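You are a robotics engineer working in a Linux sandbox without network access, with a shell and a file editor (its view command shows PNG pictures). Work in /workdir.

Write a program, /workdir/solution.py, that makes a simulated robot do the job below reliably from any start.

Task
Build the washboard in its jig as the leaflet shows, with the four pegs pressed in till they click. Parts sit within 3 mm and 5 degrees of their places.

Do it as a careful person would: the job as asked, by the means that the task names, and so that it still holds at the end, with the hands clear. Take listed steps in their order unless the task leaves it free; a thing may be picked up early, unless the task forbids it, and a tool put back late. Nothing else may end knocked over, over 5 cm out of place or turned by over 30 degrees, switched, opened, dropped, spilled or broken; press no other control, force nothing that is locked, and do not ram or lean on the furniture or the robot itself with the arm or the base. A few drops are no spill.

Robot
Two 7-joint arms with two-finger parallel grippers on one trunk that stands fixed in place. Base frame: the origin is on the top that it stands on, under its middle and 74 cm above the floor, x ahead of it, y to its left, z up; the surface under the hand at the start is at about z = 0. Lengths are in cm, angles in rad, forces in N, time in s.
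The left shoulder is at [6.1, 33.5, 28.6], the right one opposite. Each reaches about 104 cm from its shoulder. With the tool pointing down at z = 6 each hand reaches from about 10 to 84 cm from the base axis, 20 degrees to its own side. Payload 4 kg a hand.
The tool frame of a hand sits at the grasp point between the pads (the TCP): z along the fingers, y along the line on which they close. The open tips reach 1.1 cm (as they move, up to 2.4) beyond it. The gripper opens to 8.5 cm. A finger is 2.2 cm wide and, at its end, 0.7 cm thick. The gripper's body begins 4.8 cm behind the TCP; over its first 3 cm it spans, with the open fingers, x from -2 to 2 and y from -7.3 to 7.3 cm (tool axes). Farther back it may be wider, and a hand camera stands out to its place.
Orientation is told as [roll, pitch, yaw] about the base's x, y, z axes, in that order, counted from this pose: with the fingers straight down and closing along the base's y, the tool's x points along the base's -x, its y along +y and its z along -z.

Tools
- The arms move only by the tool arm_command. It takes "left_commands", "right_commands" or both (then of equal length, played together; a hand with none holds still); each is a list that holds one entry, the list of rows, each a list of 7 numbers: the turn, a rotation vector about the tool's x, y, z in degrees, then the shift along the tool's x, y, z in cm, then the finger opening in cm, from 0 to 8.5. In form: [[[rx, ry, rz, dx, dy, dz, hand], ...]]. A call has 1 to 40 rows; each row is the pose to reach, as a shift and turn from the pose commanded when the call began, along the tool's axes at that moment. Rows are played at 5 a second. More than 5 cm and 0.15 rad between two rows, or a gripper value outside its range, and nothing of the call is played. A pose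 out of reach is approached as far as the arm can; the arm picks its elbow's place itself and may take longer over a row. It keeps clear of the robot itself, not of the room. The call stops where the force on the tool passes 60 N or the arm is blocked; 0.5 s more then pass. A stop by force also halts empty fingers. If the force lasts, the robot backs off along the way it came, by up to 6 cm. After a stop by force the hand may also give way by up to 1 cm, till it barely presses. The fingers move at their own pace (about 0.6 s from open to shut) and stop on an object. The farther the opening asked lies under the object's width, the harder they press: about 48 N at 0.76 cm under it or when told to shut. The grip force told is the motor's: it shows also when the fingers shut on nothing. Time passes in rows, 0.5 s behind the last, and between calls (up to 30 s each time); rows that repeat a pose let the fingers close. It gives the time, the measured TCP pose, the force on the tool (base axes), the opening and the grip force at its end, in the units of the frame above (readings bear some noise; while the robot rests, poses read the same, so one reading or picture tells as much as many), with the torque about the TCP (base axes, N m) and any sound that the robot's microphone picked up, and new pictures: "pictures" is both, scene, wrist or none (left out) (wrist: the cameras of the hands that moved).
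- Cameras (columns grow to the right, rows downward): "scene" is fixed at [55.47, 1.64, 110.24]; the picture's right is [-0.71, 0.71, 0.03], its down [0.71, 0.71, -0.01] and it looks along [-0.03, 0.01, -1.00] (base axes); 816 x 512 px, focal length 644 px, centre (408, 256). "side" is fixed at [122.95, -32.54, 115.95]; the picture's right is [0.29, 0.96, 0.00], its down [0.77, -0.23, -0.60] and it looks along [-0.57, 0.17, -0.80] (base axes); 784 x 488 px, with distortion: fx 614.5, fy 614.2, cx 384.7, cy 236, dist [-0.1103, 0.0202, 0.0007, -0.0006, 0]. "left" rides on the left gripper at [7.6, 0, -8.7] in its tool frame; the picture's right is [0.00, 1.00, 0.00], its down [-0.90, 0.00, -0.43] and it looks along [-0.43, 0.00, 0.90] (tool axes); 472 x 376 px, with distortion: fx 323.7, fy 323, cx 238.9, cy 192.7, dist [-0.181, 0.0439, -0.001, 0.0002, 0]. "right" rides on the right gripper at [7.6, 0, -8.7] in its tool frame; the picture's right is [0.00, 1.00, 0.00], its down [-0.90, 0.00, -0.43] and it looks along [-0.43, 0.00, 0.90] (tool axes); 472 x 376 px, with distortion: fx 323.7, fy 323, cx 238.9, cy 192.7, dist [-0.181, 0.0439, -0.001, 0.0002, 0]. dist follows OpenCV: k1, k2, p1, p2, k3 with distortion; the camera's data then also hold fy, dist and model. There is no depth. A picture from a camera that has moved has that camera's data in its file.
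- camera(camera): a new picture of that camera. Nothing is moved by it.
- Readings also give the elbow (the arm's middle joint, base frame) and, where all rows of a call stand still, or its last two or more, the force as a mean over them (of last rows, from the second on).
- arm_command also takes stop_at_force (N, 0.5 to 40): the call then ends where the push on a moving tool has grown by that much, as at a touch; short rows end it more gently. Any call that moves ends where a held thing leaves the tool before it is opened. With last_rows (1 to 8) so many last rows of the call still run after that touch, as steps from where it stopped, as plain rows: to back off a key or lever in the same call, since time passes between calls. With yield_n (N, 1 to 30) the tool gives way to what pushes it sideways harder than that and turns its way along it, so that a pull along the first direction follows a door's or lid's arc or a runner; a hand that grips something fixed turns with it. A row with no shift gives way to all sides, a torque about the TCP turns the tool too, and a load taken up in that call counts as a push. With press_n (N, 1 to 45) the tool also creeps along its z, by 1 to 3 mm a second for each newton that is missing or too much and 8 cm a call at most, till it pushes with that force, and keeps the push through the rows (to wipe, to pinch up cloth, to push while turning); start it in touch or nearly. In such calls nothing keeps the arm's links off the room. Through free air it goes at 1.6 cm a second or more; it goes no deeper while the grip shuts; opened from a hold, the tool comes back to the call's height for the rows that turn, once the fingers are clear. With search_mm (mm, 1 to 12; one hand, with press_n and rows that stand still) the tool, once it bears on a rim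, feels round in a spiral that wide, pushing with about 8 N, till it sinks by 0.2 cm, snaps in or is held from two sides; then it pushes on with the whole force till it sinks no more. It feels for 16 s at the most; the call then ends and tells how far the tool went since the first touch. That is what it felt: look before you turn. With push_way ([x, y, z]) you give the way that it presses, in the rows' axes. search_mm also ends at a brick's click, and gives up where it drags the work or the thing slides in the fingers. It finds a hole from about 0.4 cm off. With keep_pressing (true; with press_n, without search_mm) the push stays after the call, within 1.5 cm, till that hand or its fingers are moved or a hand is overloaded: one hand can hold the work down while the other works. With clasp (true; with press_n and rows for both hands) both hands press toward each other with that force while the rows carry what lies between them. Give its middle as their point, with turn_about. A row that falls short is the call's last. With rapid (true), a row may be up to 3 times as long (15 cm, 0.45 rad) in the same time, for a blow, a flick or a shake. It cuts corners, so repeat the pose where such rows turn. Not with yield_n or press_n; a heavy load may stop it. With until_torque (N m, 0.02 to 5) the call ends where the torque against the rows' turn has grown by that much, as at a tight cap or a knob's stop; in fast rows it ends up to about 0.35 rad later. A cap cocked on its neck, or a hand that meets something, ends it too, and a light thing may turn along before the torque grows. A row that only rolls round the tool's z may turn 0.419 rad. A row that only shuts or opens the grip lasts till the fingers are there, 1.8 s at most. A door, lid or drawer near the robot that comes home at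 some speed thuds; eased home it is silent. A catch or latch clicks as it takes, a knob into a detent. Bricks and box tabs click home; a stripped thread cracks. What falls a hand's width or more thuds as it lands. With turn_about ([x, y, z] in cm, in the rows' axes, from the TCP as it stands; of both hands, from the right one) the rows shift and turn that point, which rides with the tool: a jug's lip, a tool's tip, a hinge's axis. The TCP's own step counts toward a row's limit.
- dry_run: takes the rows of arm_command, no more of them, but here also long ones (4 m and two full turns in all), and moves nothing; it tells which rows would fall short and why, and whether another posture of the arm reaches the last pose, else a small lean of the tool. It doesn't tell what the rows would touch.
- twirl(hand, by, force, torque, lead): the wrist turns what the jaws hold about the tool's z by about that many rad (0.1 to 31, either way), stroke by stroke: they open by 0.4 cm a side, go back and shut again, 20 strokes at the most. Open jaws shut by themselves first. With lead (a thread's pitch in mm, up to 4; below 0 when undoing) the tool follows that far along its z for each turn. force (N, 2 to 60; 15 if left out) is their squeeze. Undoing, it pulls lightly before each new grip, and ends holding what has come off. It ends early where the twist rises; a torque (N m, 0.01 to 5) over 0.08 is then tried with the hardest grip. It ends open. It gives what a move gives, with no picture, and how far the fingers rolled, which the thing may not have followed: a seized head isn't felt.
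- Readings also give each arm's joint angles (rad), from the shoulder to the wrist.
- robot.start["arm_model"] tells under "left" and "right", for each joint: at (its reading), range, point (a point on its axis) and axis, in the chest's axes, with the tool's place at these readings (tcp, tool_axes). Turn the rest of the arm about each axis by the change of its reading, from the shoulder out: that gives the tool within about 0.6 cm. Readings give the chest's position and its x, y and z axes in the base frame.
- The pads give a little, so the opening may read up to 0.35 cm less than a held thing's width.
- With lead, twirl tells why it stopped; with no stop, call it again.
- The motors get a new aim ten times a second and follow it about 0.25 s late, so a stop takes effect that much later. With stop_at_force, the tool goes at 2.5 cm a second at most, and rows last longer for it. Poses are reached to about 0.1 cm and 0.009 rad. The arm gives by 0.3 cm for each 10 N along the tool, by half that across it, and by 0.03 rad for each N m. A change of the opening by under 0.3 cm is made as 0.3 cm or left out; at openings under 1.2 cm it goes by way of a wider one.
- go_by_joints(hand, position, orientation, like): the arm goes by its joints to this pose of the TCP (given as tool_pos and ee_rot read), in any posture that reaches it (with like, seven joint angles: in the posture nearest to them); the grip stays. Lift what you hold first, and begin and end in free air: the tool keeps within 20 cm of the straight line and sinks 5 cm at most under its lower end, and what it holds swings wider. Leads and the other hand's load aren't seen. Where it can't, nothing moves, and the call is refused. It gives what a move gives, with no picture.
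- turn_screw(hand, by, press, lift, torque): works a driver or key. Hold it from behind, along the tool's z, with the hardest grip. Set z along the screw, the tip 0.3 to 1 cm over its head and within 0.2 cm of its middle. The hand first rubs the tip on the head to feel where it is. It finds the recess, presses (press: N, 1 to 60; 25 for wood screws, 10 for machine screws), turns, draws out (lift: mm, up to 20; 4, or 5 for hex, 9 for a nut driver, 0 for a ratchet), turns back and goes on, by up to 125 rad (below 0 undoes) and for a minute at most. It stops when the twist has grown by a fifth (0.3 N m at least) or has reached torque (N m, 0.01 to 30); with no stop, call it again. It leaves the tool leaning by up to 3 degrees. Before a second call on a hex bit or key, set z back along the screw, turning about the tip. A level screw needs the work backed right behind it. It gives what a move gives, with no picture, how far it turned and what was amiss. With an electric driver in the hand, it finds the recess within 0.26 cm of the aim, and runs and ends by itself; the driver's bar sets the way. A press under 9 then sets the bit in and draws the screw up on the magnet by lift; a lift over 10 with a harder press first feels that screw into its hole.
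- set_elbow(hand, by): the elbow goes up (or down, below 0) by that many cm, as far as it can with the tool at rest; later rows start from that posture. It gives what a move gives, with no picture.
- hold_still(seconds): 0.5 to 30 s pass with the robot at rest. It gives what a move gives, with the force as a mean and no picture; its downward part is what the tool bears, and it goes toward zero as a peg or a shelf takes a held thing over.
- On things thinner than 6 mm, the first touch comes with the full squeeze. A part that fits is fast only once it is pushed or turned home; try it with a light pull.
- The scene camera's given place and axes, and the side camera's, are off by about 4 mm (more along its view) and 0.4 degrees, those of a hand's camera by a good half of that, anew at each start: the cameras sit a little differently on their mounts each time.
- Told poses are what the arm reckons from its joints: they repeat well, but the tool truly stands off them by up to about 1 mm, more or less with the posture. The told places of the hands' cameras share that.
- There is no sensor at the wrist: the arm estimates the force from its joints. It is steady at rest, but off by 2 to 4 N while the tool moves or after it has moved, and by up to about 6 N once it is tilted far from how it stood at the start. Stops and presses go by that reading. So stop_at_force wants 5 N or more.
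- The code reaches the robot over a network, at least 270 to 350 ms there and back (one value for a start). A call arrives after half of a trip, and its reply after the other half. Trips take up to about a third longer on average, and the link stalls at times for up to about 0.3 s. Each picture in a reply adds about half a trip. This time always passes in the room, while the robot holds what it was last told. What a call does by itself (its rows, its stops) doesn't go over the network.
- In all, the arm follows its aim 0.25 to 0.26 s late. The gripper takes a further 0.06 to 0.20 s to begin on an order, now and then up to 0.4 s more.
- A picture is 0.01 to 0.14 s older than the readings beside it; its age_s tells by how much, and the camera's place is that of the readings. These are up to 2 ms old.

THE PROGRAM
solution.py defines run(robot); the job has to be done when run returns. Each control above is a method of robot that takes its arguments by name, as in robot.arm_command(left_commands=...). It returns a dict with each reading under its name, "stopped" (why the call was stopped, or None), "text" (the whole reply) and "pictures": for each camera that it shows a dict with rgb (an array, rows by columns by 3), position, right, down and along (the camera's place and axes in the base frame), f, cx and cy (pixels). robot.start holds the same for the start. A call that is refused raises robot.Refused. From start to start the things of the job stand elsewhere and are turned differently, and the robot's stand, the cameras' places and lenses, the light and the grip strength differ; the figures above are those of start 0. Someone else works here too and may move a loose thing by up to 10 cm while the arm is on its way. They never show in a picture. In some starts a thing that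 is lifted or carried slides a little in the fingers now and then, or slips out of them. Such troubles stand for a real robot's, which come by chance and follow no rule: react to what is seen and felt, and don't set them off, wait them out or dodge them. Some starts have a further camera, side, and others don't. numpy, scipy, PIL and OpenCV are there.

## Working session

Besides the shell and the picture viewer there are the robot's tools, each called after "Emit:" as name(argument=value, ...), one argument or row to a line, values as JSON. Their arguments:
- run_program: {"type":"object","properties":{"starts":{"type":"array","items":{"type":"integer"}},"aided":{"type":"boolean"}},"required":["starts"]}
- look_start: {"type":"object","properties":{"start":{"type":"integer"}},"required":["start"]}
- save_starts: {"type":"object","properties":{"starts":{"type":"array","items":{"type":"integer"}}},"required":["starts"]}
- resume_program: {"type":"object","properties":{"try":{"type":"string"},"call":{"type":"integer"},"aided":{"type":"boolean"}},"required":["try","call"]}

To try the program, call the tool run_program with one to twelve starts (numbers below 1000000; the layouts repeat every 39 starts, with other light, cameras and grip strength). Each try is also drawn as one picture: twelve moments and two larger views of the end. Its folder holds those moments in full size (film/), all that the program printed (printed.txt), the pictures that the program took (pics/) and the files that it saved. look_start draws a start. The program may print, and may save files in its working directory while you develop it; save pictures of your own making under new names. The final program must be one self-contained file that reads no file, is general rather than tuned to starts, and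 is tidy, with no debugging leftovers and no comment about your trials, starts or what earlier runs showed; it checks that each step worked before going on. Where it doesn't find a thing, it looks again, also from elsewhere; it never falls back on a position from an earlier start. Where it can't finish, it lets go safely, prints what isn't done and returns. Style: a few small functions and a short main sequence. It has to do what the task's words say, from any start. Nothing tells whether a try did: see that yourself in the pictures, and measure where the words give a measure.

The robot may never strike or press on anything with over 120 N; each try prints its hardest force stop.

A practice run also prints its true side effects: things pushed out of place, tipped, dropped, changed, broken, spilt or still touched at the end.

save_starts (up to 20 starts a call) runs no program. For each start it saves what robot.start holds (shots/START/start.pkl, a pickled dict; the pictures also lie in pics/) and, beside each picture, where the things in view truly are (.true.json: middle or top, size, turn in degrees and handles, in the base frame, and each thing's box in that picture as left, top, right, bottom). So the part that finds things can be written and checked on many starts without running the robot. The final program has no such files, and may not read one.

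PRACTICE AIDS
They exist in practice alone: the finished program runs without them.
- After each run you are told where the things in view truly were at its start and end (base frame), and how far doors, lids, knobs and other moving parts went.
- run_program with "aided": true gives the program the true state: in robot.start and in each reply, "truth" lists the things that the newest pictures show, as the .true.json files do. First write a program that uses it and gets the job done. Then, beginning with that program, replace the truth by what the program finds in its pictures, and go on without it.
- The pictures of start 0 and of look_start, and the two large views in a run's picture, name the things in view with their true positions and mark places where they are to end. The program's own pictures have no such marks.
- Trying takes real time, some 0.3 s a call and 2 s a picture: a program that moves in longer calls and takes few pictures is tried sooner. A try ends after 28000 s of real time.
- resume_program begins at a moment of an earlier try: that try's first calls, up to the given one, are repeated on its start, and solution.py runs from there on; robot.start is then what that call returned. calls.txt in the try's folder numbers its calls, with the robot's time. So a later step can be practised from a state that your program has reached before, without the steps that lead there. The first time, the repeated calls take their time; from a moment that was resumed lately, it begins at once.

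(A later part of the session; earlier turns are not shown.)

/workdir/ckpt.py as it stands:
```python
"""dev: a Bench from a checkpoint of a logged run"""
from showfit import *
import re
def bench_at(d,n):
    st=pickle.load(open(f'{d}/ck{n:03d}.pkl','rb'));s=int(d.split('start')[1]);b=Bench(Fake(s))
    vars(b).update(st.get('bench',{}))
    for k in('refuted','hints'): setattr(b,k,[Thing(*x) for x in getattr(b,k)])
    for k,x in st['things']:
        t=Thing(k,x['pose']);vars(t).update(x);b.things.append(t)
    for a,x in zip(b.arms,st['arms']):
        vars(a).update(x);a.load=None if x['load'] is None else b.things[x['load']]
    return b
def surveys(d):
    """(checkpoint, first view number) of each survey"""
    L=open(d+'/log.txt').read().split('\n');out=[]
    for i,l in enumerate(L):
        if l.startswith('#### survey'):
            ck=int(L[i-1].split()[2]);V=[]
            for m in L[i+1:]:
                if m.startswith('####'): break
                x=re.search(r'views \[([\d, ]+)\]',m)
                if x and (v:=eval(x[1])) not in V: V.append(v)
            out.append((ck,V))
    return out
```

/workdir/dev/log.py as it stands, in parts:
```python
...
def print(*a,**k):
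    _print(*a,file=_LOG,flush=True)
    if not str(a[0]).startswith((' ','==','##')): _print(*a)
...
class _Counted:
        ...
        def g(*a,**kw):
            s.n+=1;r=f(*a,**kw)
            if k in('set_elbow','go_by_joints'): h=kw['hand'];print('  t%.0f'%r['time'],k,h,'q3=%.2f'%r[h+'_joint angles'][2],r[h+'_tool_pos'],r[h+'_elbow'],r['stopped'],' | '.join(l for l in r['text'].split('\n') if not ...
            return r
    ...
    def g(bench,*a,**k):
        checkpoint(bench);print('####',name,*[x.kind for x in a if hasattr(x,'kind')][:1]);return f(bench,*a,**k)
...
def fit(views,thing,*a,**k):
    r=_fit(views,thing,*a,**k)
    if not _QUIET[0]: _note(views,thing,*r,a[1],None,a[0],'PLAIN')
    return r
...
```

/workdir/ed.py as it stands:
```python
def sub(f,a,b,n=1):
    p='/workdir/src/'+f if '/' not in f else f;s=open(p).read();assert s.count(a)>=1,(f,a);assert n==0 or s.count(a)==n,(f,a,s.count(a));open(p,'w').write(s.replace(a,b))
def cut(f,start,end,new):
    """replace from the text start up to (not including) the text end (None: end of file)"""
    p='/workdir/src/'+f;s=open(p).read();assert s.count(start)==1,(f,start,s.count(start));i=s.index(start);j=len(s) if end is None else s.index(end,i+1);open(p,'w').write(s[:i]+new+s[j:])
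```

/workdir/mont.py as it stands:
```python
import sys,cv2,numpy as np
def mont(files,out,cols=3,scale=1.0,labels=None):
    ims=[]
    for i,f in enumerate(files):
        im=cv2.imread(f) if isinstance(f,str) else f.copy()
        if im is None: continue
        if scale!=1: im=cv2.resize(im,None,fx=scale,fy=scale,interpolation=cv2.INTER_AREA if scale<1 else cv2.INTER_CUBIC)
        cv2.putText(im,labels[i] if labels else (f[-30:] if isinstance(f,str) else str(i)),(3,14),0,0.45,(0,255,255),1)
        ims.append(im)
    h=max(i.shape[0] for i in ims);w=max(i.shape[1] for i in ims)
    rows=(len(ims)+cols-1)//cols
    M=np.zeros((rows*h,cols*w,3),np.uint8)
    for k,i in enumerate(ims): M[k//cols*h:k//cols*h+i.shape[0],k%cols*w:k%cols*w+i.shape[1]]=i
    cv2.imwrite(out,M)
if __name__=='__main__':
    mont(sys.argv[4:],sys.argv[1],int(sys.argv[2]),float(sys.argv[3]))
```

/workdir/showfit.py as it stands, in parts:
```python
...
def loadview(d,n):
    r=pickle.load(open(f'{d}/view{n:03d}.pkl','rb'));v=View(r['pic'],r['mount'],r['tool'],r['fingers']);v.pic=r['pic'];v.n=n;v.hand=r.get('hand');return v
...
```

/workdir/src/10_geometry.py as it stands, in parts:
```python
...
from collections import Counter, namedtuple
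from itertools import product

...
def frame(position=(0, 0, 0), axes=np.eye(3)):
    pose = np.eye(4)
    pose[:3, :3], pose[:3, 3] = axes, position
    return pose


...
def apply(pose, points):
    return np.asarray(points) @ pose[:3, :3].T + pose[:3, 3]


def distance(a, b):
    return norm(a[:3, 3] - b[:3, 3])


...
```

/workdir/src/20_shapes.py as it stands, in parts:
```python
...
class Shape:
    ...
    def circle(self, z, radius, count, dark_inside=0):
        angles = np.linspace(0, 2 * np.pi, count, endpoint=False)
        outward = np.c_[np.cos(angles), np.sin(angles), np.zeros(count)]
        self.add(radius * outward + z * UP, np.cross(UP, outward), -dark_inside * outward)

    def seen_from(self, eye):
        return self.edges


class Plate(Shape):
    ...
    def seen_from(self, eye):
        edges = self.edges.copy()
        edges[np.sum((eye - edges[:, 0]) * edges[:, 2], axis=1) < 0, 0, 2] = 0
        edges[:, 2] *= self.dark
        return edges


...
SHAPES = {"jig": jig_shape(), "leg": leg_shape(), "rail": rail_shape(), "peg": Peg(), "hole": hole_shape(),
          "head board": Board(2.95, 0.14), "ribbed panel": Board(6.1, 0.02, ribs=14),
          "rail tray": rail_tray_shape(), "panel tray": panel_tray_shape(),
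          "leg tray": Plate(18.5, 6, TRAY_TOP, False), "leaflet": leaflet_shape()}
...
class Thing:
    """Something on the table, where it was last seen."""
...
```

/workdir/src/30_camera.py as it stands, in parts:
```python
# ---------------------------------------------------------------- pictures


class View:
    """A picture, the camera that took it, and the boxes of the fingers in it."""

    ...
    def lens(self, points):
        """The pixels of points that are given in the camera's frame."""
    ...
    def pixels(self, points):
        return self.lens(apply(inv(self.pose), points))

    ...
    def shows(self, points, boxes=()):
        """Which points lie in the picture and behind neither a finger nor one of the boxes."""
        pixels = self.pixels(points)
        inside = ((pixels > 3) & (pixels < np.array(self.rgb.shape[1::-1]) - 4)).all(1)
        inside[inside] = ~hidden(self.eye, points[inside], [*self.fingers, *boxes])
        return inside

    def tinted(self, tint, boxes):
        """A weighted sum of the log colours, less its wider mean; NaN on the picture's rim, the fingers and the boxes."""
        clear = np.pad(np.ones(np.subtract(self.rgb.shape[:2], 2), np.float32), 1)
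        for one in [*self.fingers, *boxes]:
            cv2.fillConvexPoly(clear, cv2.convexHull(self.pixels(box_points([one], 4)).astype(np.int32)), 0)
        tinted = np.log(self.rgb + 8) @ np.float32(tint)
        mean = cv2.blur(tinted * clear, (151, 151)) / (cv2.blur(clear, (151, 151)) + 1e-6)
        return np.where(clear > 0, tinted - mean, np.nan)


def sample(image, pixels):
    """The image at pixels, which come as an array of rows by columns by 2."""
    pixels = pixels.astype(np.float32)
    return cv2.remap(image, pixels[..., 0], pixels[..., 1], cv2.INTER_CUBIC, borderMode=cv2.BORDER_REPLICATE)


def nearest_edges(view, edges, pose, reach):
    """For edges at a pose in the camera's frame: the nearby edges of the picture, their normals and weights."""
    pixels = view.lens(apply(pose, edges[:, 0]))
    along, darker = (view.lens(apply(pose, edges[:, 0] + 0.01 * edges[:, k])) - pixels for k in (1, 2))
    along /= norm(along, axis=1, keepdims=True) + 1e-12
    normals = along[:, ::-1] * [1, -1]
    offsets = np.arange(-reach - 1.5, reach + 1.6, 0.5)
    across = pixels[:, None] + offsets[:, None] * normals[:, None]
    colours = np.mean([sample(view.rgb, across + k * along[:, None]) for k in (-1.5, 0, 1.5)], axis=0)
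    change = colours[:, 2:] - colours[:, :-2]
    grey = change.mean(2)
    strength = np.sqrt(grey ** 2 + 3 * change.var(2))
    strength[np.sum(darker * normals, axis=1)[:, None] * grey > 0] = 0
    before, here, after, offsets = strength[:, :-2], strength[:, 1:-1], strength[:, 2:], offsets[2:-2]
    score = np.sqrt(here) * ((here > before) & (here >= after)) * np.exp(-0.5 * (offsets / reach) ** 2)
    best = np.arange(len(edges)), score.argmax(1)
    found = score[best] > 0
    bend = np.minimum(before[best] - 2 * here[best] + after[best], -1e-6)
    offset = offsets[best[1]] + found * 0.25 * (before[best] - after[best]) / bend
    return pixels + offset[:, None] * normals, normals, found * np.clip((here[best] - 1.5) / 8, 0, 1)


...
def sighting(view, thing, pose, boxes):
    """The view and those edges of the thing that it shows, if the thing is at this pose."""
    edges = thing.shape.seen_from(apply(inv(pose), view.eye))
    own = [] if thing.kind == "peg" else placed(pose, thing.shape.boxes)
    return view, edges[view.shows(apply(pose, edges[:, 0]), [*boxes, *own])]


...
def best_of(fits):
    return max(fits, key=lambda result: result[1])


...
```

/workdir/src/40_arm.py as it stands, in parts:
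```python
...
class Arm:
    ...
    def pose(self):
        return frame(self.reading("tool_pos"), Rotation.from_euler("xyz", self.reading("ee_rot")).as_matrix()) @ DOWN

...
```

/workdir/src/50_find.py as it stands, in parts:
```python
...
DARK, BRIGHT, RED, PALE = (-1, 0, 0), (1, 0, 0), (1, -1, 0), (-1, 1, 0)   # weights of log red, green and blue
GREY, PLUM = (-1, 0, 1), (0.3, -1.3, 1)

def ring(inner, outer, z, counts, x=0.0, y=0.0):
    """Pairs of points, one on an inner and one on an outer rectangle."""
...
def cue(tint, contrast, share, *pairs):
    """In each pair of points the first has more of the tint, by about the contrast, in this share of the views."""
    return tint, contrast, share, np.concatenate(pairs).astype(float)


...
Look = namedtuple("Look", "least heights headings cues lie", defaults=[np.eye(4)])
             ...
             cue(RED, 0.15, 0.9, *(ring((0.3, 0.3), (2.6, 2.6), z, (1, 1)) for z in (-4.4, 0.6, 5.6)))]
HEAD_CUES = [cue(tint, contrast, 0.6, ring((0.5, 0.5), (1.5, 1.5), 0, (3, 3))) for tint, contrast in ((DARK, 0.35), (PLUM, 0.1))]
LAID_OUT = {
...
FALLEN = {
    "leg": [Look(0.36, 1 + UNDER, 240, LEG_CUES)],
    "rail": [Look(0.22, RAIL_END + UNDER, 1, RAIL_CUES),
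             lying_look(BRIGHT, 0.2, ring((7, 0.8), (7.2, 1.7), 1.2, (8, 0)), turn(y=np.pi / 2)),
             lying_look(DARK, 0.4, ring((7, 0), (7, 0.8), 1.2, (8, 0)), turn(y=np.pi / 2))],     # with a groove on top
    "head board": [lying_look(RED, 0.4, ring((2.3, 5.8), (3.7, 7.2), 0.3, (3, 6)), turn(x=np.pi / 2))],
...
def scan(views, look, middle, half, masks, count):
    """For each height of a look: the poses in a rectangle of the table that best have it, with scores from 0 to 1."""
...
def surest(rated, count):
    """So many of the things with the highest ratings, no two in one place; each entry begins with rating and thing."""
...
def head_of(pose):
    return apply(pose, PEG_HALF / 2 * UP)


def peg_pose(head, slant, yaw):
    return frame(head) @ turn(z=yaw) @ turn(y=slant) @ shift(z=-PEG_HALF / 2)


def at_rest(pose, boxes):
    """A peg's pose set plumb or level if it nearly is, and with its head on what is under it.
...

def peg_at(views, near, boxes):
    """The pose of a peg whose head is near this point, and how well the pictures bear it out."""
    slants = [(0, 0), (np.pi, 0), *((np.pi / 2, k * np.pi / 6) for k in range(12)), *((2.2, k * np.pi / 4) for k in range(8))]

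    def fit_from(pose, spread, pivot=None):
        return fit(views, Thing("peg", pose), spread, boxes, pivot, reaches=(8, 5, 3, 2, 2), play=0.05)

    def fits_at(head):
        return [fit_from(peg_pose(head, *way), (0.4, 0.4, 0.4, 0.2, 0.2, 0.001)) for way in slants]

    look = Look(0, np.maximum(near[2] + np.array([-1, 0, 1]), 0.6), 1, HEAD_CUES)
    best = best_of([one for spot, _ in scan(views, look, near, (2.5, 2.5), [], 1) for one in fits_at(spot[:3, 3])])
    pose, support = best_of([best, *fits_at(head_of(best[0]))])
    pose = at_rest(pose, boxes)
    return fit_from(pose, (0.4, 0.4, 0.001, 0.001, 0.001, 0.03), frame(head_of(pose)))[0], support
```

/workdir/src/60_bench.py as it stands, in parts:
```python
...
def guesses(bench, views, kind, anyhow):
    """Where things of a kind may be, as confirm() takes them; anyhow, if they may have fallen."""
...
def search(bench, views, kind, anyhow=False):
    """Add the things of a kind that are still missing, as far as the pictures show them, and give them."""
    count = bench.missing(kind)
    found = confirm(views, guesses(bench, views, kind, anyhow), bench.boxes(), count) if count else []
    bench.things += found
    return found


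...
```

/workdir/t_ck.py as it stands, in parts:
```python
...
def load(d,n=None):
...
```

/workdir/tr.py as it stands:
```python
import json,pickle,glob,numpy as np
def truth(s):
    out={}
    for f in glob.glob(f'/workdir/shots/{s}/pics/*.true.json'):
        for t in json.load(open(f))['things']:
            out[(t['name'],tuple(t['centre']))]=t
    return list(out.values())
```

View /workdir/v/a.png

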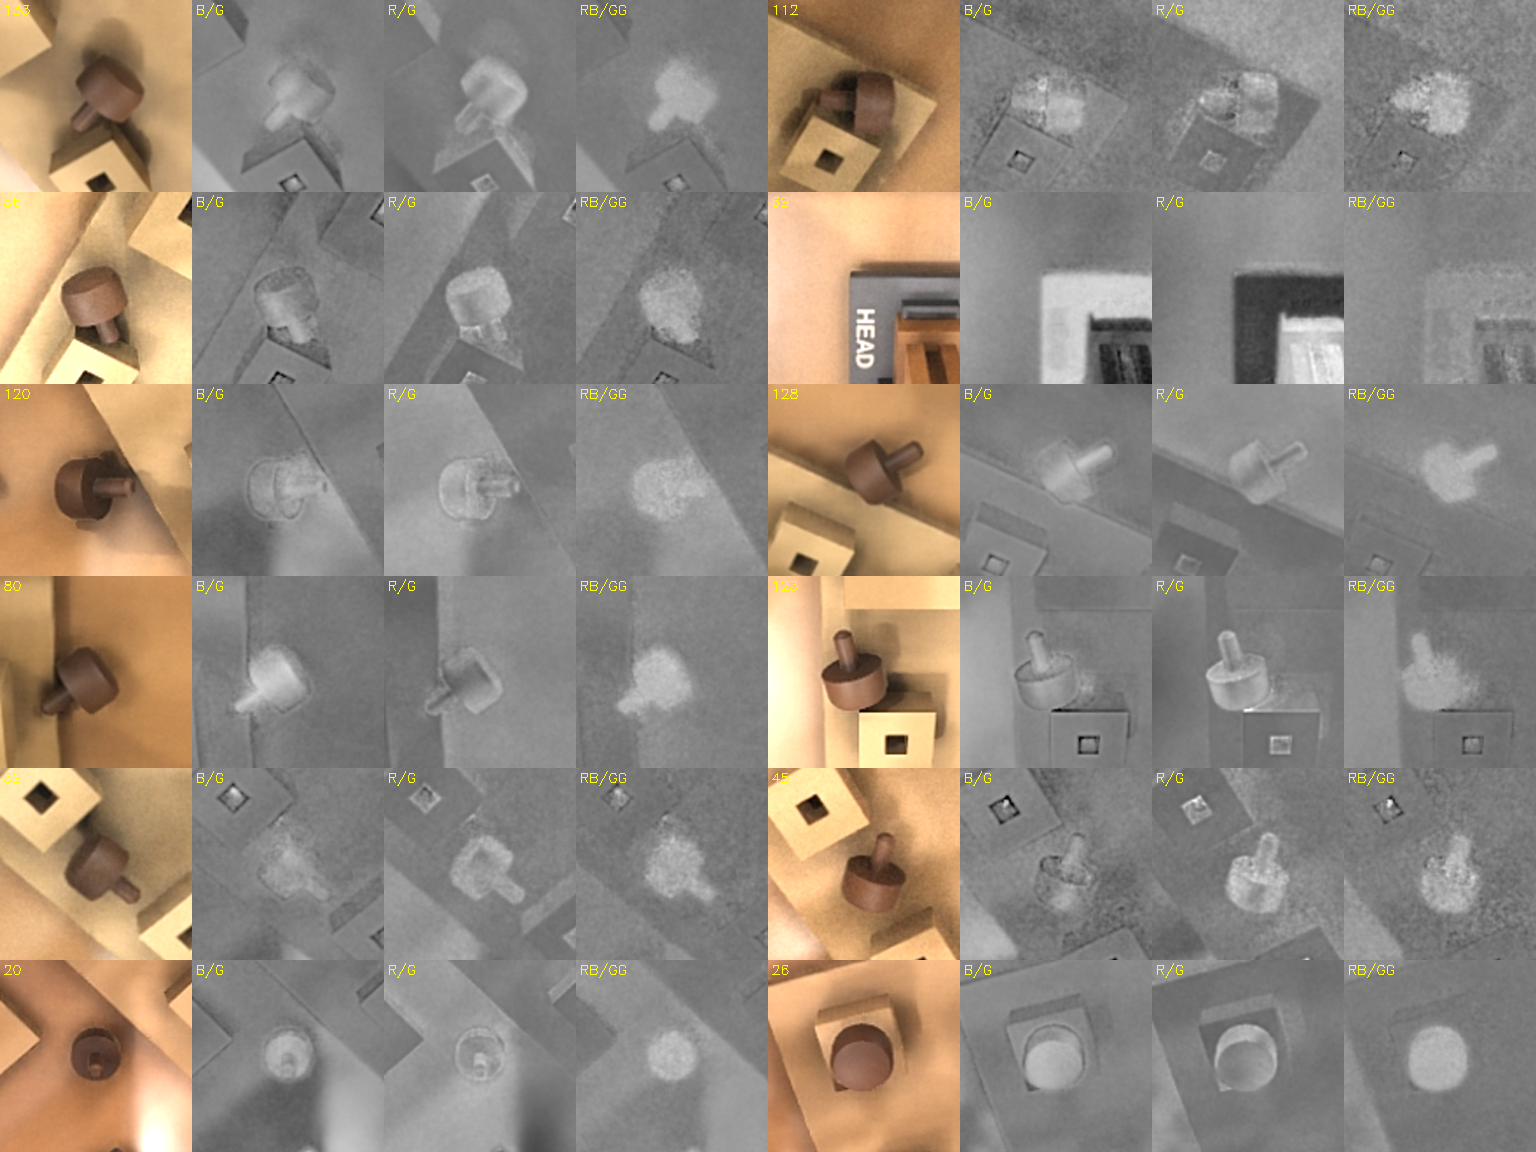

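```bash
cd /workdir && cat > t_pegfar.py <<'E'
"""far peg search on the first peg survey of logged runs, with variants of the cues"""
from ckpt import *
import offline
from multiprocessing import Pool
def cues(*spec): return [cue(t,c,sh,ring((0.5,0.5),(o,o),0,(3,3))) for t,c,sh,o in spec]
M=(1,-2,1)
VAR={'old':HEAD_CUES,'D+M.12':cues((DARK,.35,.6,1.5),(M,.12,.6,1.5)),'M.15':cues((M,.15,.6,1.5)),'D+2M':cues((DARK,.35,.6,1.5),(M,.12,.6,1.5),(M,.18,.8,1.5)),
 'mix':cues(((.75,-2,1),.25,.6,1.5)),'mix.8':cues(((.75,-2,1),.22,.8,1.5)),'mix2':cues(((.85,-2,1),.2,.7,1.5)),'mix3':cues(((.6,-2,1),.32,.7,1.5))}
def job(d):
    L=open(d+'/log.txt').read().split('\n');i=next((i for i,l in enumerate(L) if 'FOUND peg' in l),None)
    if i is None: return None
    j=max(k for k in range(i) if L[k].startswith('#### survey'));ck=int(L[j-1].split()[2])
    V=max((eval(x[1]) for l in L[j:i] if (x:=re.search(r'views \[([\d, ]+)\]',l))),key=len)
    b=bench_at(d,ck);views=[loadview(d,n) for n in V];s=int(d.split('start')[1]);T=[np.array(t['centre']) for t in truth(s%39) if t['name']=='peg']
    out={}
    for name,c in VAR.items():
        offline.FALLEN['peg']=[FALLEN['peg'][0]._replace(cues=c)]
        G=surest(guesses(b,views,'peg',True),12)
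        tr=[max([g[0] for g in G if norm((head_of(g[1].pose)-t)[:2])<1.6],default=0) for t in T]
        fa=[(g[0],*g[1].pose[:2,3]) for g in G if min(norm((head_of(g[1].pose)-t)[:2]) for t in T)>=1.6]
        out[name]=min(tr),max(fa,default=(0,0,0))
    return d,out
if __name__=='__main__':
    with Pool(2) as P: R=[r for r in P.map(job,sorted(glob.glob('runs/02[68]_start*'))) if r]
    print(' '*12,*['%-20s'%n for n in VAR])
    for d,o in R: print(d[5:],*['%.1f/%.1f(%3.0f,%3.0f)%s   '%(a,*f,'!' if a<=f[0] else ' ') for a,f in o.values()])
E
time OMP_NUM_THREADS=1 python3 t_pegfar.py
```

```text
             old                  D+M.12               M.15                 D+2M                 mix                  mix.8                mix2                 mix3                
026_start39 2.2/2.3( 86,-45)!    2.4/1.9( 86,-44)     1.7/1.4( 87,-45)     2.0/1.7( 86,-44)     2.3/2.0( 86,-45)     2.4/2.2( 86,-45)     2.3/1.9( 86,-45)     2.4/2.2( 86,-45)    
026_start40 2.5/2.4( 49,-21)     2.6/2.1( 49,-21)     1.8/1.2( 49,-21)     2.2/1.7( 49,-21)     2.5/1.8( 49,-21)     2.7/1.9( 49,-21)     2.4/1.8( 49,-21)     2.6/2.0( 49,-21)    
026_start44 2.6/2.4( 85,-45)     2.8/2.0( 86,-45)     1.9/1.3( 86,-45)     2.4/1.7( 86,-45)     2.5/2.1( 85,-45)     2.7/2.3( 85,-45)     2.4/2.0( 86,-45)     2.5/2.3( 85,-45)    
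026_start46 2.5/2.1( 49,-21)     2.5/1.7( 49,-21)     1.6/0.9( 43,-21)     2.0/1.3( 49,-21)     2.4/1.4( 49,-21)     2.4/1.4( 49,-21)     2.0/1.2( 49,-21)     2.4/1.4( 49,-21)    
026_start47 2.2/2.4( 86,-45)!    2.3/2.0( 86,-45)     1.4/1.8( 86,-45)!    1.8/1.8( 86,-45)     2.1/2.2( 86,-45)!    2.3/2.4( 88,-44)!    1.9/2.1( 86,-45)!    2.2/2.3( 88,-44)!   
026_start50 2.1/1.7( 39,-21)     2.3/1.4( 39,-22)     1.7/1.0( 38,-22)     2.0/1.2( 39,-22)     2.0/1.1( 42,-22)     2.1/1.5( 42,-23)     2.0/1.1( 42,-22)     1.9/1.2( 39,-22)    
028_start40 2.6/2.2( 49,-21)     2.8/1.8( 49,-21)     2.2/1.0( 44,-56)     2.4/1.5( 49,-21)     2.6/1.5( 49,-21)     2.8/1.6( 49,-21)     2.5/1.4( 49,-21)     2.6/1.6( 49,-21)    
028_start41 2.0/2.2( 49,-21)!    2.4/1.8( 49,-21)     1.7/1.0( 49,-21)     2.1/1.5( 49,-21)     2.5/1.6( 49,-21)     2.6/1.6( 49,-21)     2.3/1.5( 49,-21)     2.4/1.6( 49,-21)    
028_start42 1.7/2.0( 44,-17)!    2.1/1.7( 44,-17)     1.5/0.9( 44,-17)     1.9/1.4( 44,-16)     2.1/1.4( 44,-17)     2.3/1.5( 44,-16)     2.0/1.3( 44,-16)     2.1/1.5( 44,-17)    
028_start43 2.2/2.2( 49,-21)     2.2/1.8( 49,-21)     1.8/1.1( 49,-21)     2.0/1.5( 49,-21)     2.1/1.4( 49,-21)     2.3/1.5( 49,-21)     2.1/1.3( 49,-21)     2.1/1.4( 49,-21)    
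028_start45 2.5/2.1( 50,-20)     2.8/1.7( 50,-20)     2.6/0.9( 50,-20)     2.5/1.3( 50,-20)     2.3/1.3( 50,-20)     2.6/1.4( 47,-20)     2.4/1.2( 50,-20)     2.2/1.4( 50,-20)    
028_start48 2.6/2.3( 87,-43)     2.5/2.0( 86,-45)     1.7/1.6( 87,-46)     2.1/1.7( 86,-45)     2.2/2.3( 87,-43)!    2.4/2.4( 87,-43)     2.1/2.2( 86,-45)!    2.2/2.3( 87,-43)!   
028_start49 2.5/2.2( 44,-16)     2.5/1.8( 44,-16)     1.9/1.1( 44,-16)     2.1/1.5( 44,-16)     2.3/1.5( 44,-16)     2.6/1.7( 44,-16)     2.3/1.5( 44,-16)     2.4/1.6( 44,-16)    
028_start51 2.7/2.2( 49,-21)     2.9/2.1( 49,-21)     2.6/1.4( 49,-21)     2.6/1.7( 49,-21)     2.6/1.8( 49,-21)     2.9/1.7( 49,-21)     2.7/1.6( 49,-21)     2.5/1.7( 49,-21)    
028_start52 2.7/2.3( 49,-21)     2.9/1.9( 49,-21)     2.0/1.1( 49,-21)     2.5/1.6( 49,-21)     2.7/1.8( 49,-21)     2.8/1.7( 49,-21)     2.6/1.5( 49,-21)     2.6/1.7( 49,-21)    
028_start56 1.9/2.2( 49,-21)!    2.2/1.8( 49,-21)     1.9/0.9( 49,-21)     1.9/1.5( 49,-21)     2.2/1.7( 49,-21)     2.4/1.7( 49,-21)     2.0/1.5( 49,-21)     2.2/1.7( 49,-21)    
028_start59 2.2/2.1( 50,-22)     2.5/1.7( 50,-22)     1.6/1.0( 50,-22)     2.1/1.4( 50,-22)     2.3/1.4( 50,-22)     2.3/1.5( 50,-22)     2.1/1.4( 50,-22)     2.0/1.5( 50,-22)    
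028_start70 2.8/2.4( 85,-45)     2.9/2.2( 85,-45)     2.2/1.9( 86,-46)     2.5/1.8( 85,-45)     2.7/2.2( 85,-45)     2.8/2.3( 85,-45)     2.6/2.2( 85,-45)     2.7/2.2( 86,-45)    
real	1m1.452s
user	1m37.766s
sys	0m19.308s
```

```bash
cd /workdir && python3 - <<'E'
from ed import *
sub('src/50_find.py',"GREY, PLUM = (-1, 0, 1), (0.3, -1.3, 1)","GREY, PLUM = (-1, 0, 1), (1, -2, 1)")
sub('src/50_find.py',"((DARK, 0.35), (PLUM, 0.1))","((DARK, 0.35), (PLUM, 0.12))")
E
cat > t_pegnear.py <<'E'
"""close peg measurement on the logged looks. usage: t_pegnear.py VARIANT [cases]"""
from ckpt import *
import copy
from multiprocessing import Pool
S=pickle.load(open('v/pegset.pkl','rb'))
def plummy(view,gain,tint):
    v=copy.copy(view);t=cv2.GaussianBlur(np.log(view.rgb+8)@np.float32(tint),(0,0),0.7);v.rgb=np.dstack([-gain*t]*3);return v
def stands_out(views,maps,pose,boxes):
    sc=[]
    for view,m in zip(views,maps):
        e=SHAPES['peg'].seen_from(apply(inv(pose),view.eye));P=apply(pose,e[:,0]);vis=view.shows(P,boxes)
        inward=e[:,2]-e[:,1]*np.sum(e[:,1]*e[:,2],1,keepdims=True)
        px=view.pixels(P);al=view.pixels(apply(pose,e[:,0]+.01*e[:,1]))-px;n=al[:,::-1]*[1,-1];n/=norm(n,axis=1,keepdims=True)
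        n*=np.sign(np.sum(n*(view.pixels(apply(pose,e[:,0]+.01*e[:,2]))-px),1))[:,None]
        a,b=sample(m,px[None]+np.array([2.5,-2.5])[:,None,None]*n[None])
        sc.append(np.where(vis,np.clip((a-b)/.12,-1,1),0.3))
    return np.concatenate(sc).mean()
def new(views,near,boxes,tint=(1,-2,1),gain=70,fine=True):
    slants = [(0, 0), (np.pi, 0), *((np.pi / 2, k * np.pi / 6) for k in range(12)), *((2.2, k * np.pi / 4) for k in range(8))]
    pl=[plummy(v,gain,tint) for v in views];maps=[cv2.GaussianBlur(np.log(v.rgb+8)@np.float32(PLUM),(0,0),0.7) for v in views]
    def fit_from(V,pose,spread,pivot=None,reaches=(8,5,3,2,2)): return fit(V,Thing('peg',pose),spread,boxes,pivot,reaches=reaches,play=.05)[0]
    def one(head,way):
        p=at_rest(fit_from(pl,peg_pose(head,*way),(0.4,0.4,0.4,0.2,0.2,0.001)),boxes)
        p=fit_from(pl,p,(0.4,0.4,0.001,0.001,0.001,0.1),frame(head_of(p)),(4,2,2))
        return p,stands_out(views,maps,p,boxes)
    look=Look(0,np.maximum(near[2]+np.array([-1,0,1]),0.6),1,HEAD_CUES)
    R=[one(spot[:3,3],way) for spot,_ in scan(views,look,near,(2.5,2.5),[],1) for way in slants]
    best=best_of(R)
    if fine:
        p=at_rest(fit_from(views,best[0],(.1,.1,.1,.05,.05,.001),None,(2.5,2,2)),boxes)
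        best=fit_from(views,p,(.1,.1,.001,.001,.001,.05),frame(head_of(p)),(2,2)),best[1]
    return best
VAR=dict(src=lambda *a:peg_at(*a),m=new,mix=lambda *a:new(*a,tint=(.8,-2,1),gain=50),mix2=lambda *a:new(*a,tint=(.6,-2,1),gain=40),coarse=lambda *a:new(*a,fine=False))
def job(i):
    s=S[i];V=[loadview(s['d'],n) for n in s['views']];t=time.time();p,sup=VAR[sys.argv[1]](V,s['near'],s['boxes']);return i,p,sup,time.time()-t
if __name__=='__main__':
    I=[int(a) for a in sys.argv[2:]] or range(len(S))
    with Pool(2) as P: R=P.map(job,I,1)
    pickle.dump(R,open('v/pegnear_%s.pkl'%sys.argv[1],'wb'));print('time %.1f'%np.mean([r[3] for r in R]))
    for i,p,sup,_ in R:
        s=S[i];o=s['old'][0];dp=distance(o,p);da=np.degrees(np.arccos(np.clip(o[:3,2]@p[:3,2],-1,1)))
        if dp>.12 or da>6 or sup<.55 or len(I)<40: print(i,'true',s['true'],'new',p[:3,3],p[:3,2],'%.2f'%sup,'| old %.2f moved %.2f %.0f deg'%(s['old'][1],dp,da))
E
cat > t_pegshow.py <<'E'
from ckpt import *
S=pickle.load(open('v/pegset.pkl','rb'));R={r[0]:r for r in pickle.load(open('v/pegnear_%s.pkl'%sys.argv[1],'rb'))};ims=[];L=[]
for i in [int(a) for a in sys.argv[2:]] or R:
    s=S[i];_,p,sup,_=R[i]
    for n in s['views'][::2]:
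        v=loadview(s['d'],n);v.pic['rgb']=np.clip(v.pic['rgb']*1.4,0,255);im=cv2.resize(bgr(v.pic['rgb']),None,fx=2,fy=2,interpolation=cv2.INTER_CUBIC)
        for a in v.pixels(apply(p,sighting(v,Thing('peg',p),p,s['boxes'])[1][:,0])): cv2.circle(im,tuple(((a+.5)*32-8).astype(int)),12,(0,255,0),-1,cv2.LINE_AA,4)
        c=np.clip((v.pixels(p[None,:3,3])[0]*2).astype(int),78,np.array(im.shape[1::-1])-78);ims.append(im[c[1]-78:c[1]+78,c[0]-78:c[0]+78]);L.append('%d %.2f'%(i,sup))
mont(ims,'v/a.png',10,1,L)
E
time OMP_NUM_THREADS=1 python3 t_pegnear.py m 133 132 112 113 114 56 58 69 70 84 88 134 135 131 5 37 16 120 128 80 123 39 45 20 26 30 6 82 130 122 && OMP_NUM_THREADS=1 python3 t_pegshow.py m
```

```text
time 6.1
133 true [ 57.1 -30.1   1.8] new [ 57.17 -30.54   1.72] [-0.94 -0.35  0.  ] 0.77 | old 0.47 moved 0.00 0 deg
132 true [ 57.1 -30.1   1.8] new [ 57.16 -30.54   1.72] [-0.94 -0.35  0.  ] 0.73 | old 0.76 moved 1.85 122 deg
112 true [ 58.8 -27.2   1.8] new [ 59.   -27.31   1.74] [ 0.91  0.42 -0.  ] 0.83 | old 0.91 moved 1.23 11 deg
113 true [ 58.8 -27.2   1.8] new [ 58.99 -27.32   1.74] [0.91 0.43 0.  ] 0.85 | old 0.87 moved 1.36 17 deg
114 true [ 58.8 -27.2   1.8] new [ 58.93 -27.22   2.  ] [ 0.86  0.19 -0.47] 0.83 | old 1.00 moved 1.35 36 deg
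56 true [ 60.  -31.6   1.7] new [ 59.93 -31.56   1.72] [ 0.76 -0.64  0.  ] 0.79 | old 0.72 moved 1.72 70 deg
58 true [ 60.  -31.6   1.7] new [ 59.85 -31.62   1.72] [ 0.77 -0.64  0.  ] 0.84 | old 0.70 moved 0.00 0 deg
69 true None new [ 41.47 -15.66   0.6 ] [0.5  0.87 0.  ] 0.30 | old 0.92 moved 2.97 90 deg
70 true None new [ 41.47 -15.66   0.6 ] [0.5  0.87 0.  ] 0.30 | old 0.90 moved 3.06 90 deg
84 true None new [ 49.28 -20.6    0.64] [-0.48 -0.88 -0.  ] 0.28 | old 0.96 moved 0.97 90 deg
88 true None new [ 49.53 -21.19   2.1 ] [ 0.  0. -1.] 0.42 | old 1.00 moved 2.69 75 deg
134 true None new [ 43.47 -22.26   0.6 ] [-0.02 -1.   -0.  ] 0.32 | old 0.56 moved 1.75 83 deg
135 true None new [ 43.28 -21.83   0.74] [ 0.04 -1.    0.  ] 0.25 | old 0.63 moved 1.50 90 deg
131 true None new [ 49.38 -21.61   0.99] [ 0.82  0.04 -0.58] 0.37 | old 0.50 moved 1.38 55 deg
5 true None new [ 86.63 -44.9    2.15] [ 0.65  0.49 -0.58] 0.09 | old 0.20 moved 1.27 13 deg
37 true None new [ 87.36 -46.27   1.78] [-0.52 -0.85 -0.  ] 0.12 | old 0.26 moved 1.99 57 deg
16 true None new [ 36.04 -12.47   2.66] [ 0.52 -0.17 -0.84] 0.41 | old 0.43 moved 3.28 115 deg
120 true [ 54.1 -25.4   1.2] new [ 54.13 -25.15   1.28] [ 0.07  0.78 -0.62] 0.63 | old 0.66 moved 0.10 12 deg
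128 true [ 62.4 -29.    1. ] new [ 62.38 -29.04   0.94] [-0.88  0.47 -0.  ] 0.79 | old 0.68 moved 0.00 0 deg
80 true [ 53.4 -40.1   1. ] new [ 53.42 -40.2    1.  ] [ 0.57 -0.81 -0.11] 0.81 | old 0.65 moved 0.01 0 deg
123 true [ 61.  -31.8   1.8] new [ 60.55 -31.78   1.72] [-0.23  0.97 -0.  ] 0.76 | old 0.72 moved 0.00 0 deg
39 true [ 67.2 -16.3   1.8] new [ 67.79 -16.75   1.72] [0.66 0.75 0.  ] 0.83 | old 0.80 moved 0.00 0 deg
45 true [ 56.7 -29.6   1.8] new [ 56.18 -29.92   1.72] [-0.7   0.72 -0.  ] 0.87 | old 0.79 moved 0.00 0 deg
20 true [ 62.6 -14.7   1.2] new [ 62.59 -14.47   1.1 ] [ 0.  0. -1.] 0.78 | old 0.92 moved 0.00 0 deg
26 true [ 69.6 -14.4   2.2] new [ 70.15 -14.02   3.48] [-0.7  -0.04 -0.71] 0.78 | old 0.93 moved 1.41 135 deg
30 true [ 57.1 -30.6   1.8] new [ 56.51 -30.34   1.72] [-0.48 -0.88  0.  ] 0.84 | old 0.89 moved 0.00 0 deg
6 true [ 69.9 -18.6   1.8] new [ 69.45 -18.29   1.72] [-0.91 -0.42 -0.  ] 0.82 | old 0.81 moved 0.00 0 deg
82 true None new [63.85 -9.15  1.88] [ 0. -0. -1.] 0.89 | old 1.00 moved 0.76 0 deg
130 true [ 44.2 -41.4   1. ] new [ 46.42 -38.64   2.34] [0. 0. 1.] 0.04 | old 0.27 moved 1.68 127 deg
122 true None new [ 48.99 -20.94   0.62] [ 0.04 -1.    0.  ] 0.32 | old 0.52 moved 1.18 100 deg
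real	1m32.152s
user	2m58.623s
sys	0m0.451s
```

View /workdir/v/a.png

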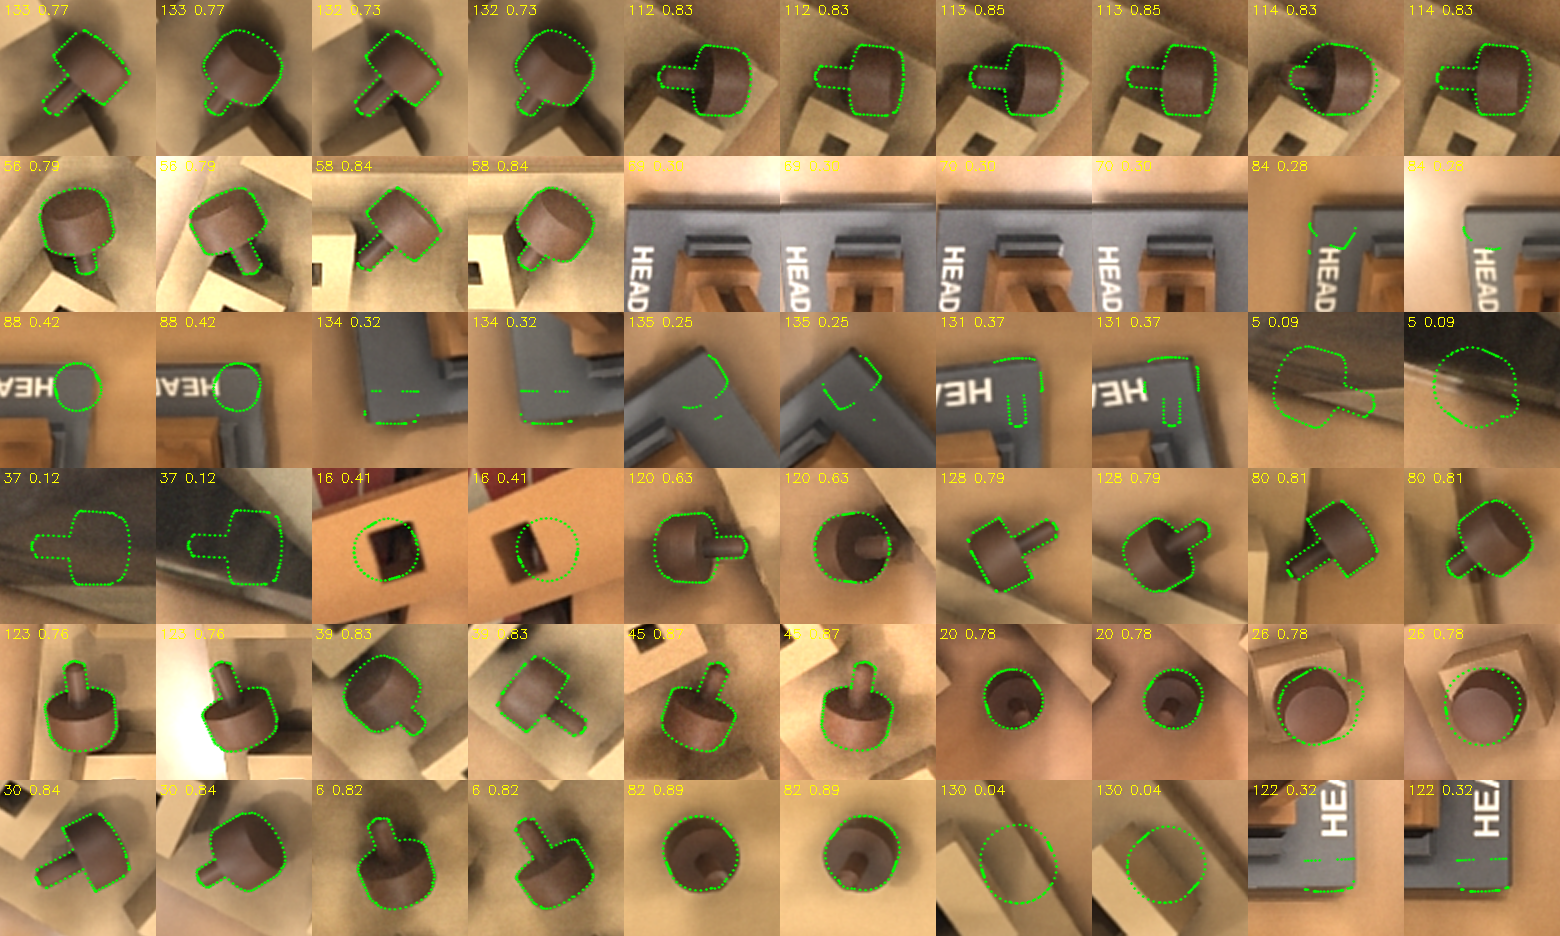

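```bash
cd /workdir && python3 - <<'E'
from ed import *
sub('src/30_camera.py','''        return np.where(clear > 0, tinted - mean, np.nan)
''','''        return np.where(clear > 0, tinted - mean, np.nan)

    def in_tint(self, tint, contrast):
        """The view in grey, the darker the more it has of the tint; the contrast becomes a clear edge."""
        view = copy(self)
        view.rgb = np.dstack([cv2.GaussianBlur(np.log(self.rgb + 8) @ np.float32(tint), (0, 0), 0.7) * -CLEAR / contrast] * 3)
        return view
''')
sub('src/30_camera.py','''# ---------------------------------------------------------------- pictures

''','''# ---------------------------------------------------------------- pictures

CLEAR = 9.0                                        # the step in brightness of an edge that is not in doubt

''')
sub('src/30_camera.py','''def nearest_edges(view, edges, pose, reach):
    """For edges at a pose in the camera's frame: the nearby edges of the picture, their normals and weights."""
    pixels = view.lens(apply(pose, edges[:, 0]))
    along, darker = (view.lens(apply(pose, edges[:, 0] + 0.01 * edges[:, k])) - pixels for k in (1, 2))
    along /= norm(along, axis=1, keepdims=True) + 1e-12
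    normals = along[:, ::-1] * [1, -1]
    offsets''','''def drawn_edges(view, edges, pose):
    """For edges at a pose in the camera's frame: their pixels, directions and normals, and the sign of the darker side."""
    pixels = view.lens(apply(pose, edges[:, 0]))
    along, darker = (view.lens(apply(pose, edges[:, 0] + 0.01 * edges[:, k])) - pixels for k in (1, 2))
    along /= norm(along, axis=1, keepdims=True) + 1e-12
    normals = along[:, ::-1] * [1, -1]
    return pixels, along, normals, np.sign(np.sum(darker * normals, axis=1, keepdims=True))


def nearest_edges(view, edges, pose, reach):
    """For edges at a pose in the camera's frame: the nearby edges of the picture, their normals and weights."""
    pixels, along, normals, darker = drawn_edges(view, edges, pose)
    offsets''')
sub('src/30_camera.py',"strength[np.sum(darker * normals, axis=1)[:, None] * grey > 0] = 0","strength[darker * grey > 0] = 0")
sub('src/10_geometry.py',"from itertools import product","from copy import copy\nfrom itertools import product")
cut('src/50_find.py','def peg_at(views, near, boxes):',None,'''def stands_out(views, thing, boxes):
    """How much of the thing's outline is clearly darker inside than outside, from 0 to 1."""
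    steps = [np.zeros(30)]
    for view, edges in (sighting(view, thing, thing.pose, boxes) for view in views):
        if len(edges):
            pixels, _, normals, darker = drawn_edges(view, edges, inv(view.pose) @ thing.pose)
            inside, outside = sample(view.rgb[..., 0], np.array([pixels + by * darker * normals for by in (2.5, -2.5)]))
            steps.append(np.clip((outside - inside) / CLEAR, -1, 1))
    return np.concatenate(steps).mean()


def peg_at(views, near, boxes):
    """The pose of a peg whose head is near this point, and how well the pictures bear it out.

    Its colour tells it from its shadow; its edges then give the exact place.
    """
    def resting(pictures, pose, freedom, reaches):
        spread = freedom * np.array([0.4, 0.4, 0.4, 0.2, 0.2, 0.001])
        pose = at_rest(fit(pictures, Thing("peg", pose), spread, boxes, reaches=reaches, play=0.05)[0], boxes)
        spread = freedom * np.array([0.4, 0.4, 0.001, 0.001, 0.001, 0.15])
        return fit(pictures, Thing("peg", pose), spread, boxes, frame(head_of(pose)), reaches=reaches[-3:], play=0.05)

    def rated(pose):
        pose, support = resting(views, resting(plum, pose, 1, (8, 5, 3, 2, 2))[0], 0.3, (2.5, 2, 2))
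        return pose, 0.7 * stands_out(plum, Thing("peg", pose), boxes) + 0.3 * support

    plum = [view.in_tint(PLUM, 0.12) for view in views]
    slants = [(0, 0), (np.pi, 0), *((np.pi / 2, k * np.pi / 6) for k in range(12)), *((2.2, k * np.pi / 4) for k in range(8))]
    look = Look(0, np.maximum(near[2] + np.array([-1, 0, 1]), 0.6), 1, HEAD_CUES)
    return best_of([rated(peg_pose(spot[:3, 3], *way)) for spot, _ in scan(views, look, near, (2.5, 2.5), [], 1) for way in slants])
''') if False else None
E
cat ed.py
```

```text
def sub(f,a,b,n=1):
    p='/workdir/src/'+f if '/' not in f else f;s=open(p).read();assert s.count(a)>=1,(f,a);assert n==0 or s.count(a)==n,(f,a,s.count(a));open(p,'w').write(s.replace(a,b))
def cut(f,start,end,new):
    """replace from the text start up to (not including) the text end (None: end of file)"""
    p='/workdir/src/'+f;s=open(p).read();assert s.count(start)==1,(f,start,s.count(start));i=s.index(start);j=len(s) if end is None else s.index(end,i+1);open(p,'w').write(s[:i]+new+s[j:])
```

```bash
cd /workdir && python3 - <<'E'
from ed import *
cut('50_find.py','def peg_at(views, near, boxes):',None,'''def stands_out(views, thing, boxes):
    """How much of the thing's outline is clearly darker inside than outside, from 0 to 1."""
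    steps = [np.zeros(30)]
    for view, edges in (sighting(view, thing, thing.pose, boxes) for view in views):
        if len(edges):
            pixels, _, normals, darker = drawn_edges(view, edges, inv(view.pose) @ thing.pose)
            inside, outside = sample(view.rgb[..., 0], np.array([pixels + by * darker * normals for by in (2.5, -2.5)]))
            steps.append(np.clip((outside - inside) / CLEAR, -1, 1))
    return np.concatenate(steps).mean()


def peg_at(views, near, boxes):
    """The pose of a peg whose head is near this point, and how well the pictures bear it out.

    Its colour tells it from its shadow; its edges then give the exact place.
    """
    def resting(pictures, pose, freedom, reaches):
        spread = freedom * np.array([0.4, 0.4, 0.4, 0.2, 0.2, 0.001])
        pose = at_rest(fit(pictures, Thing("peg", pose), spread, boxes, reaches=reaches, play=0.05)[0], boxes)
        spread = freedom * np.array([0.4, 0.4, 0.001, 0.001, 0.001, 0.15])
        return fit(pictures, Thing("peg", pose), spread, boxes, frame(head_of(pose)), reaches=reaches[-3:], play=0.05)

    def rated(pose):
        pose, support = resting(views, resting(plum, pose, 1, (8, 5, 3, 2, 2))[0], 0.3, (2.5, 2, 2))
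        return pose, 0.7 * stands_out(plum, Thing("peg", pose), boxes) + 0.3 * support

    plum = [view.in_tint(PLUM, 0.12) for view in views]
    slants = [(0, 0), (np.pi, 0), *((np.pi / 2, k * np.pi / 6) for k in range(12)), *((2.2, k * np.pi / 4) for k in range(8))]
    look = Look(0, np.maximum(near[2] + np.array([-1, 0, 1]), 0.6), 1, HEAD_CUES)
    return best_of([rated(peg_pose(spot[:3, 3], *way)) for spot, _ in scan(views, look, near, (2.5, 2.5), [], 1) for way in slants])


''')
E
time OMP_NUM_THREADS=1 timeout 570 python3 t_pegnear.py src 133 132 112 113 114 56 58 69 70 84 88 134 135 131 5 37 16 120 128 80 123 39 45 20 26 30 6 82 130 122 115 116 77 | cut -c1-150
```

```text
time 10.7
133 true [ 57.1 -30.1   1.8] new [ 57.17 -30.54   1.72] [-0.94 -0.35  0.  ] 0.64 | old 0.47 moved 0.00 0 deg
132 true [ 57.1 -30.1   1.8] new [ 57.16 -30.54   1.72] [-0.94 -0.35  0.  ] 0.59 | old 0.76 moved 1.85 122 deg
112 true [ 58.8 -27.2   1.8] new [ 59.   -27.31   1.74] [ 0.91  0.42 -0.  ] 0.66 | old 0.91 moved 1.23 11 deg
113 true [ 58.8 -27.2   1.8] new [ 58.99 -27.32   1.74] [0.91 0.42 0.  ] 0.67 | old 0.87 moved 1.36 17 deg
114 true [ 58.8 -27.2   1.8] new [ 59.   -27.31   1.74] [ 0.91  0.42 -0.  ] 0.66 | old 1.00 moved 1.12 11 deg
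56 true [ 60.  -31.6   1.7] new [ 59.93 -31.56   1.72] [ 0.76 -0.64  0.  ] 0.67 | old 0.72 moved 1.72 70 deg
58 true [ 60.  -31.6   1.7] new [ 59.85 -31.62   1.72] [ 0.77 -0.64  0.  ] 0.74 | old 0.70 moved 0.00 0 deg
69 true None new [ 44.08 -17.02   2.28] [ 0.62  0.46 -0.64] 0.21 | old 0.92 moved 0.97 50 deg
70 true None new [ 44.19 -16.71   1.16] [ 0.    0.83 -0.56] 0.28 | old 0.90 moved 0.53 56 deg
84 true None new [ 49.11 -21.46   1.01] [ 0.04  0.79 -0.61] 0.27 | old 0.96 moved 0.44 53 deg
88 true None new [ 49.01 -21.29   0.81] [-1.    0.03 -0.  ] 0.35 | old 1.00 moved 1.32 77 deg
134 true None new [ 43.45 -22.24   0.61] [ 0.01 -1.   -0.  ] 0.31 | old 0.56 moved 1.74 84 deg
135 true None new [ 42.98 -22.79   2.08] [ 0.  0. -1.] 0.19 | old 0.63 moved 0.47 0 deg
131 true None new [ 49.39 -21.62   0.99] [ 0.83  0.06 -0.56] 0.30 | old 0.50 moved 1.39 56 deg
5 true None new [ 87.01 -45.31   1.1 ] [ 0. -0. -1.] 0.10 | old 0.20 moved 0.64 50 deg
37 true None new [ 87.52 -45.     1.1 ] [ 0. -0. -1.] 0.12 | old 0.26 moved 0.83 35 deg
16 true None new [ 36.03 -12.47   2.68] [ 0.52 -0.17 -0.84] 0.33 | old 0.43 moved 3.30 115 deg
120 true [ 54.1 -25.4   1.2] new [ 54.08 -25.19   1.21] [ 0.19  0.86 -0.47] 0.59 | old 0.66 moved 0.00 0 deg
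128 true [ 62.4 -29.    1. ] new [ 62.38 -29.04   0.94] [-0.88  0.47 -0.  ] 0.72 | old 0.68 moved 0.00 0 deg
80 true [ 53.4 -40.1   1. ] new [ 53.42 -40.2    1.01] [ 0.57 -0.81 -0.11] 0.70 | old 0.65 moved 0.01 0 deg
123 true [ 61.  -31.8   1.8] new [ 60.55 -31.78   1.72] [-0.23  0.97 -0.  ] 0.69 | old 0.72 moved 0.00 0 deg
39 true [ 67.2 -16.3   1.8] new [ 67.79 -16.75   1.72] [0.66 0.75 0.  ] 0.78 | old 0.80 moved 0.00 0 deg
45 true [ 56.7 -29.6   1.8] new [ 56.18 -29.92   1.72] [-0.7   0.72 -0.  ] 0.78 | old 0.79 moved 0.00 0 deg
20 true [ 62.6 -14.7   1.2] new [ 62.58 -14.47   1.1 ] [ 0.  0. -1.] 0.76 | old 0.92 moved 0.00 0 deg
26 true [ 69.6 -14.4   2.2] new [ 69.64 -14.15   2.18] [ 0. -0.  1.] 0.82 | old 0.93 moved 0.00 0 deg
30 true [ 57.1 -30.6   1.8] new [ 56.5  -30.34   1.72] [-0.48 -0.88  0.  ] 0.81 | old 0.89 moved 0.00 0 deg
6 true [ 69.9 -18.6   1.8] new [ 69.45 -18.29   1.72] [-0.91 -0.42 -0.  ] 0.78 | old 0.81 moved 0.00 0 deg
82 true None new [63.85 -9.15  1.88] [ 0.  0. -1.] 0.83 | old 1.00 moved 0.76 0 deg
130 true [ 44.2 -41.4   1. ] new [ 46.93 -38.5    1.72] [-0.83 -0.56 -0.  ] 0.06 | old 0.27 moved 1.39 74 deg
122 true None new [ 49.03 -20.94   0.72] [ 0.05 -1.    0.  ] 0.38 | old 0.52 moved 1.09 101 deg
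115 true [ 58.8 -27.2   1.8] new [ 58.88 -27.22   2.03] [ 0.85  0.14 -0.51] 0.65 | old 0.70 moved 1.65 50 deg
116 true [ 58.8 -27.2   1.8] new [ 59.01 -27.32   1.74] [ 0.9   0.43 -0.  ] 0.65 | old 1.00 moved 1.21 9 deg
77 true None new [62.16 -2.29  1.98] [ 0.2   0.87 -0.46] 0.84 | old 0.90 moved 0.00 0 deg
real	3m1.432s
user	5m47.548s
sys	0m0.677s
```

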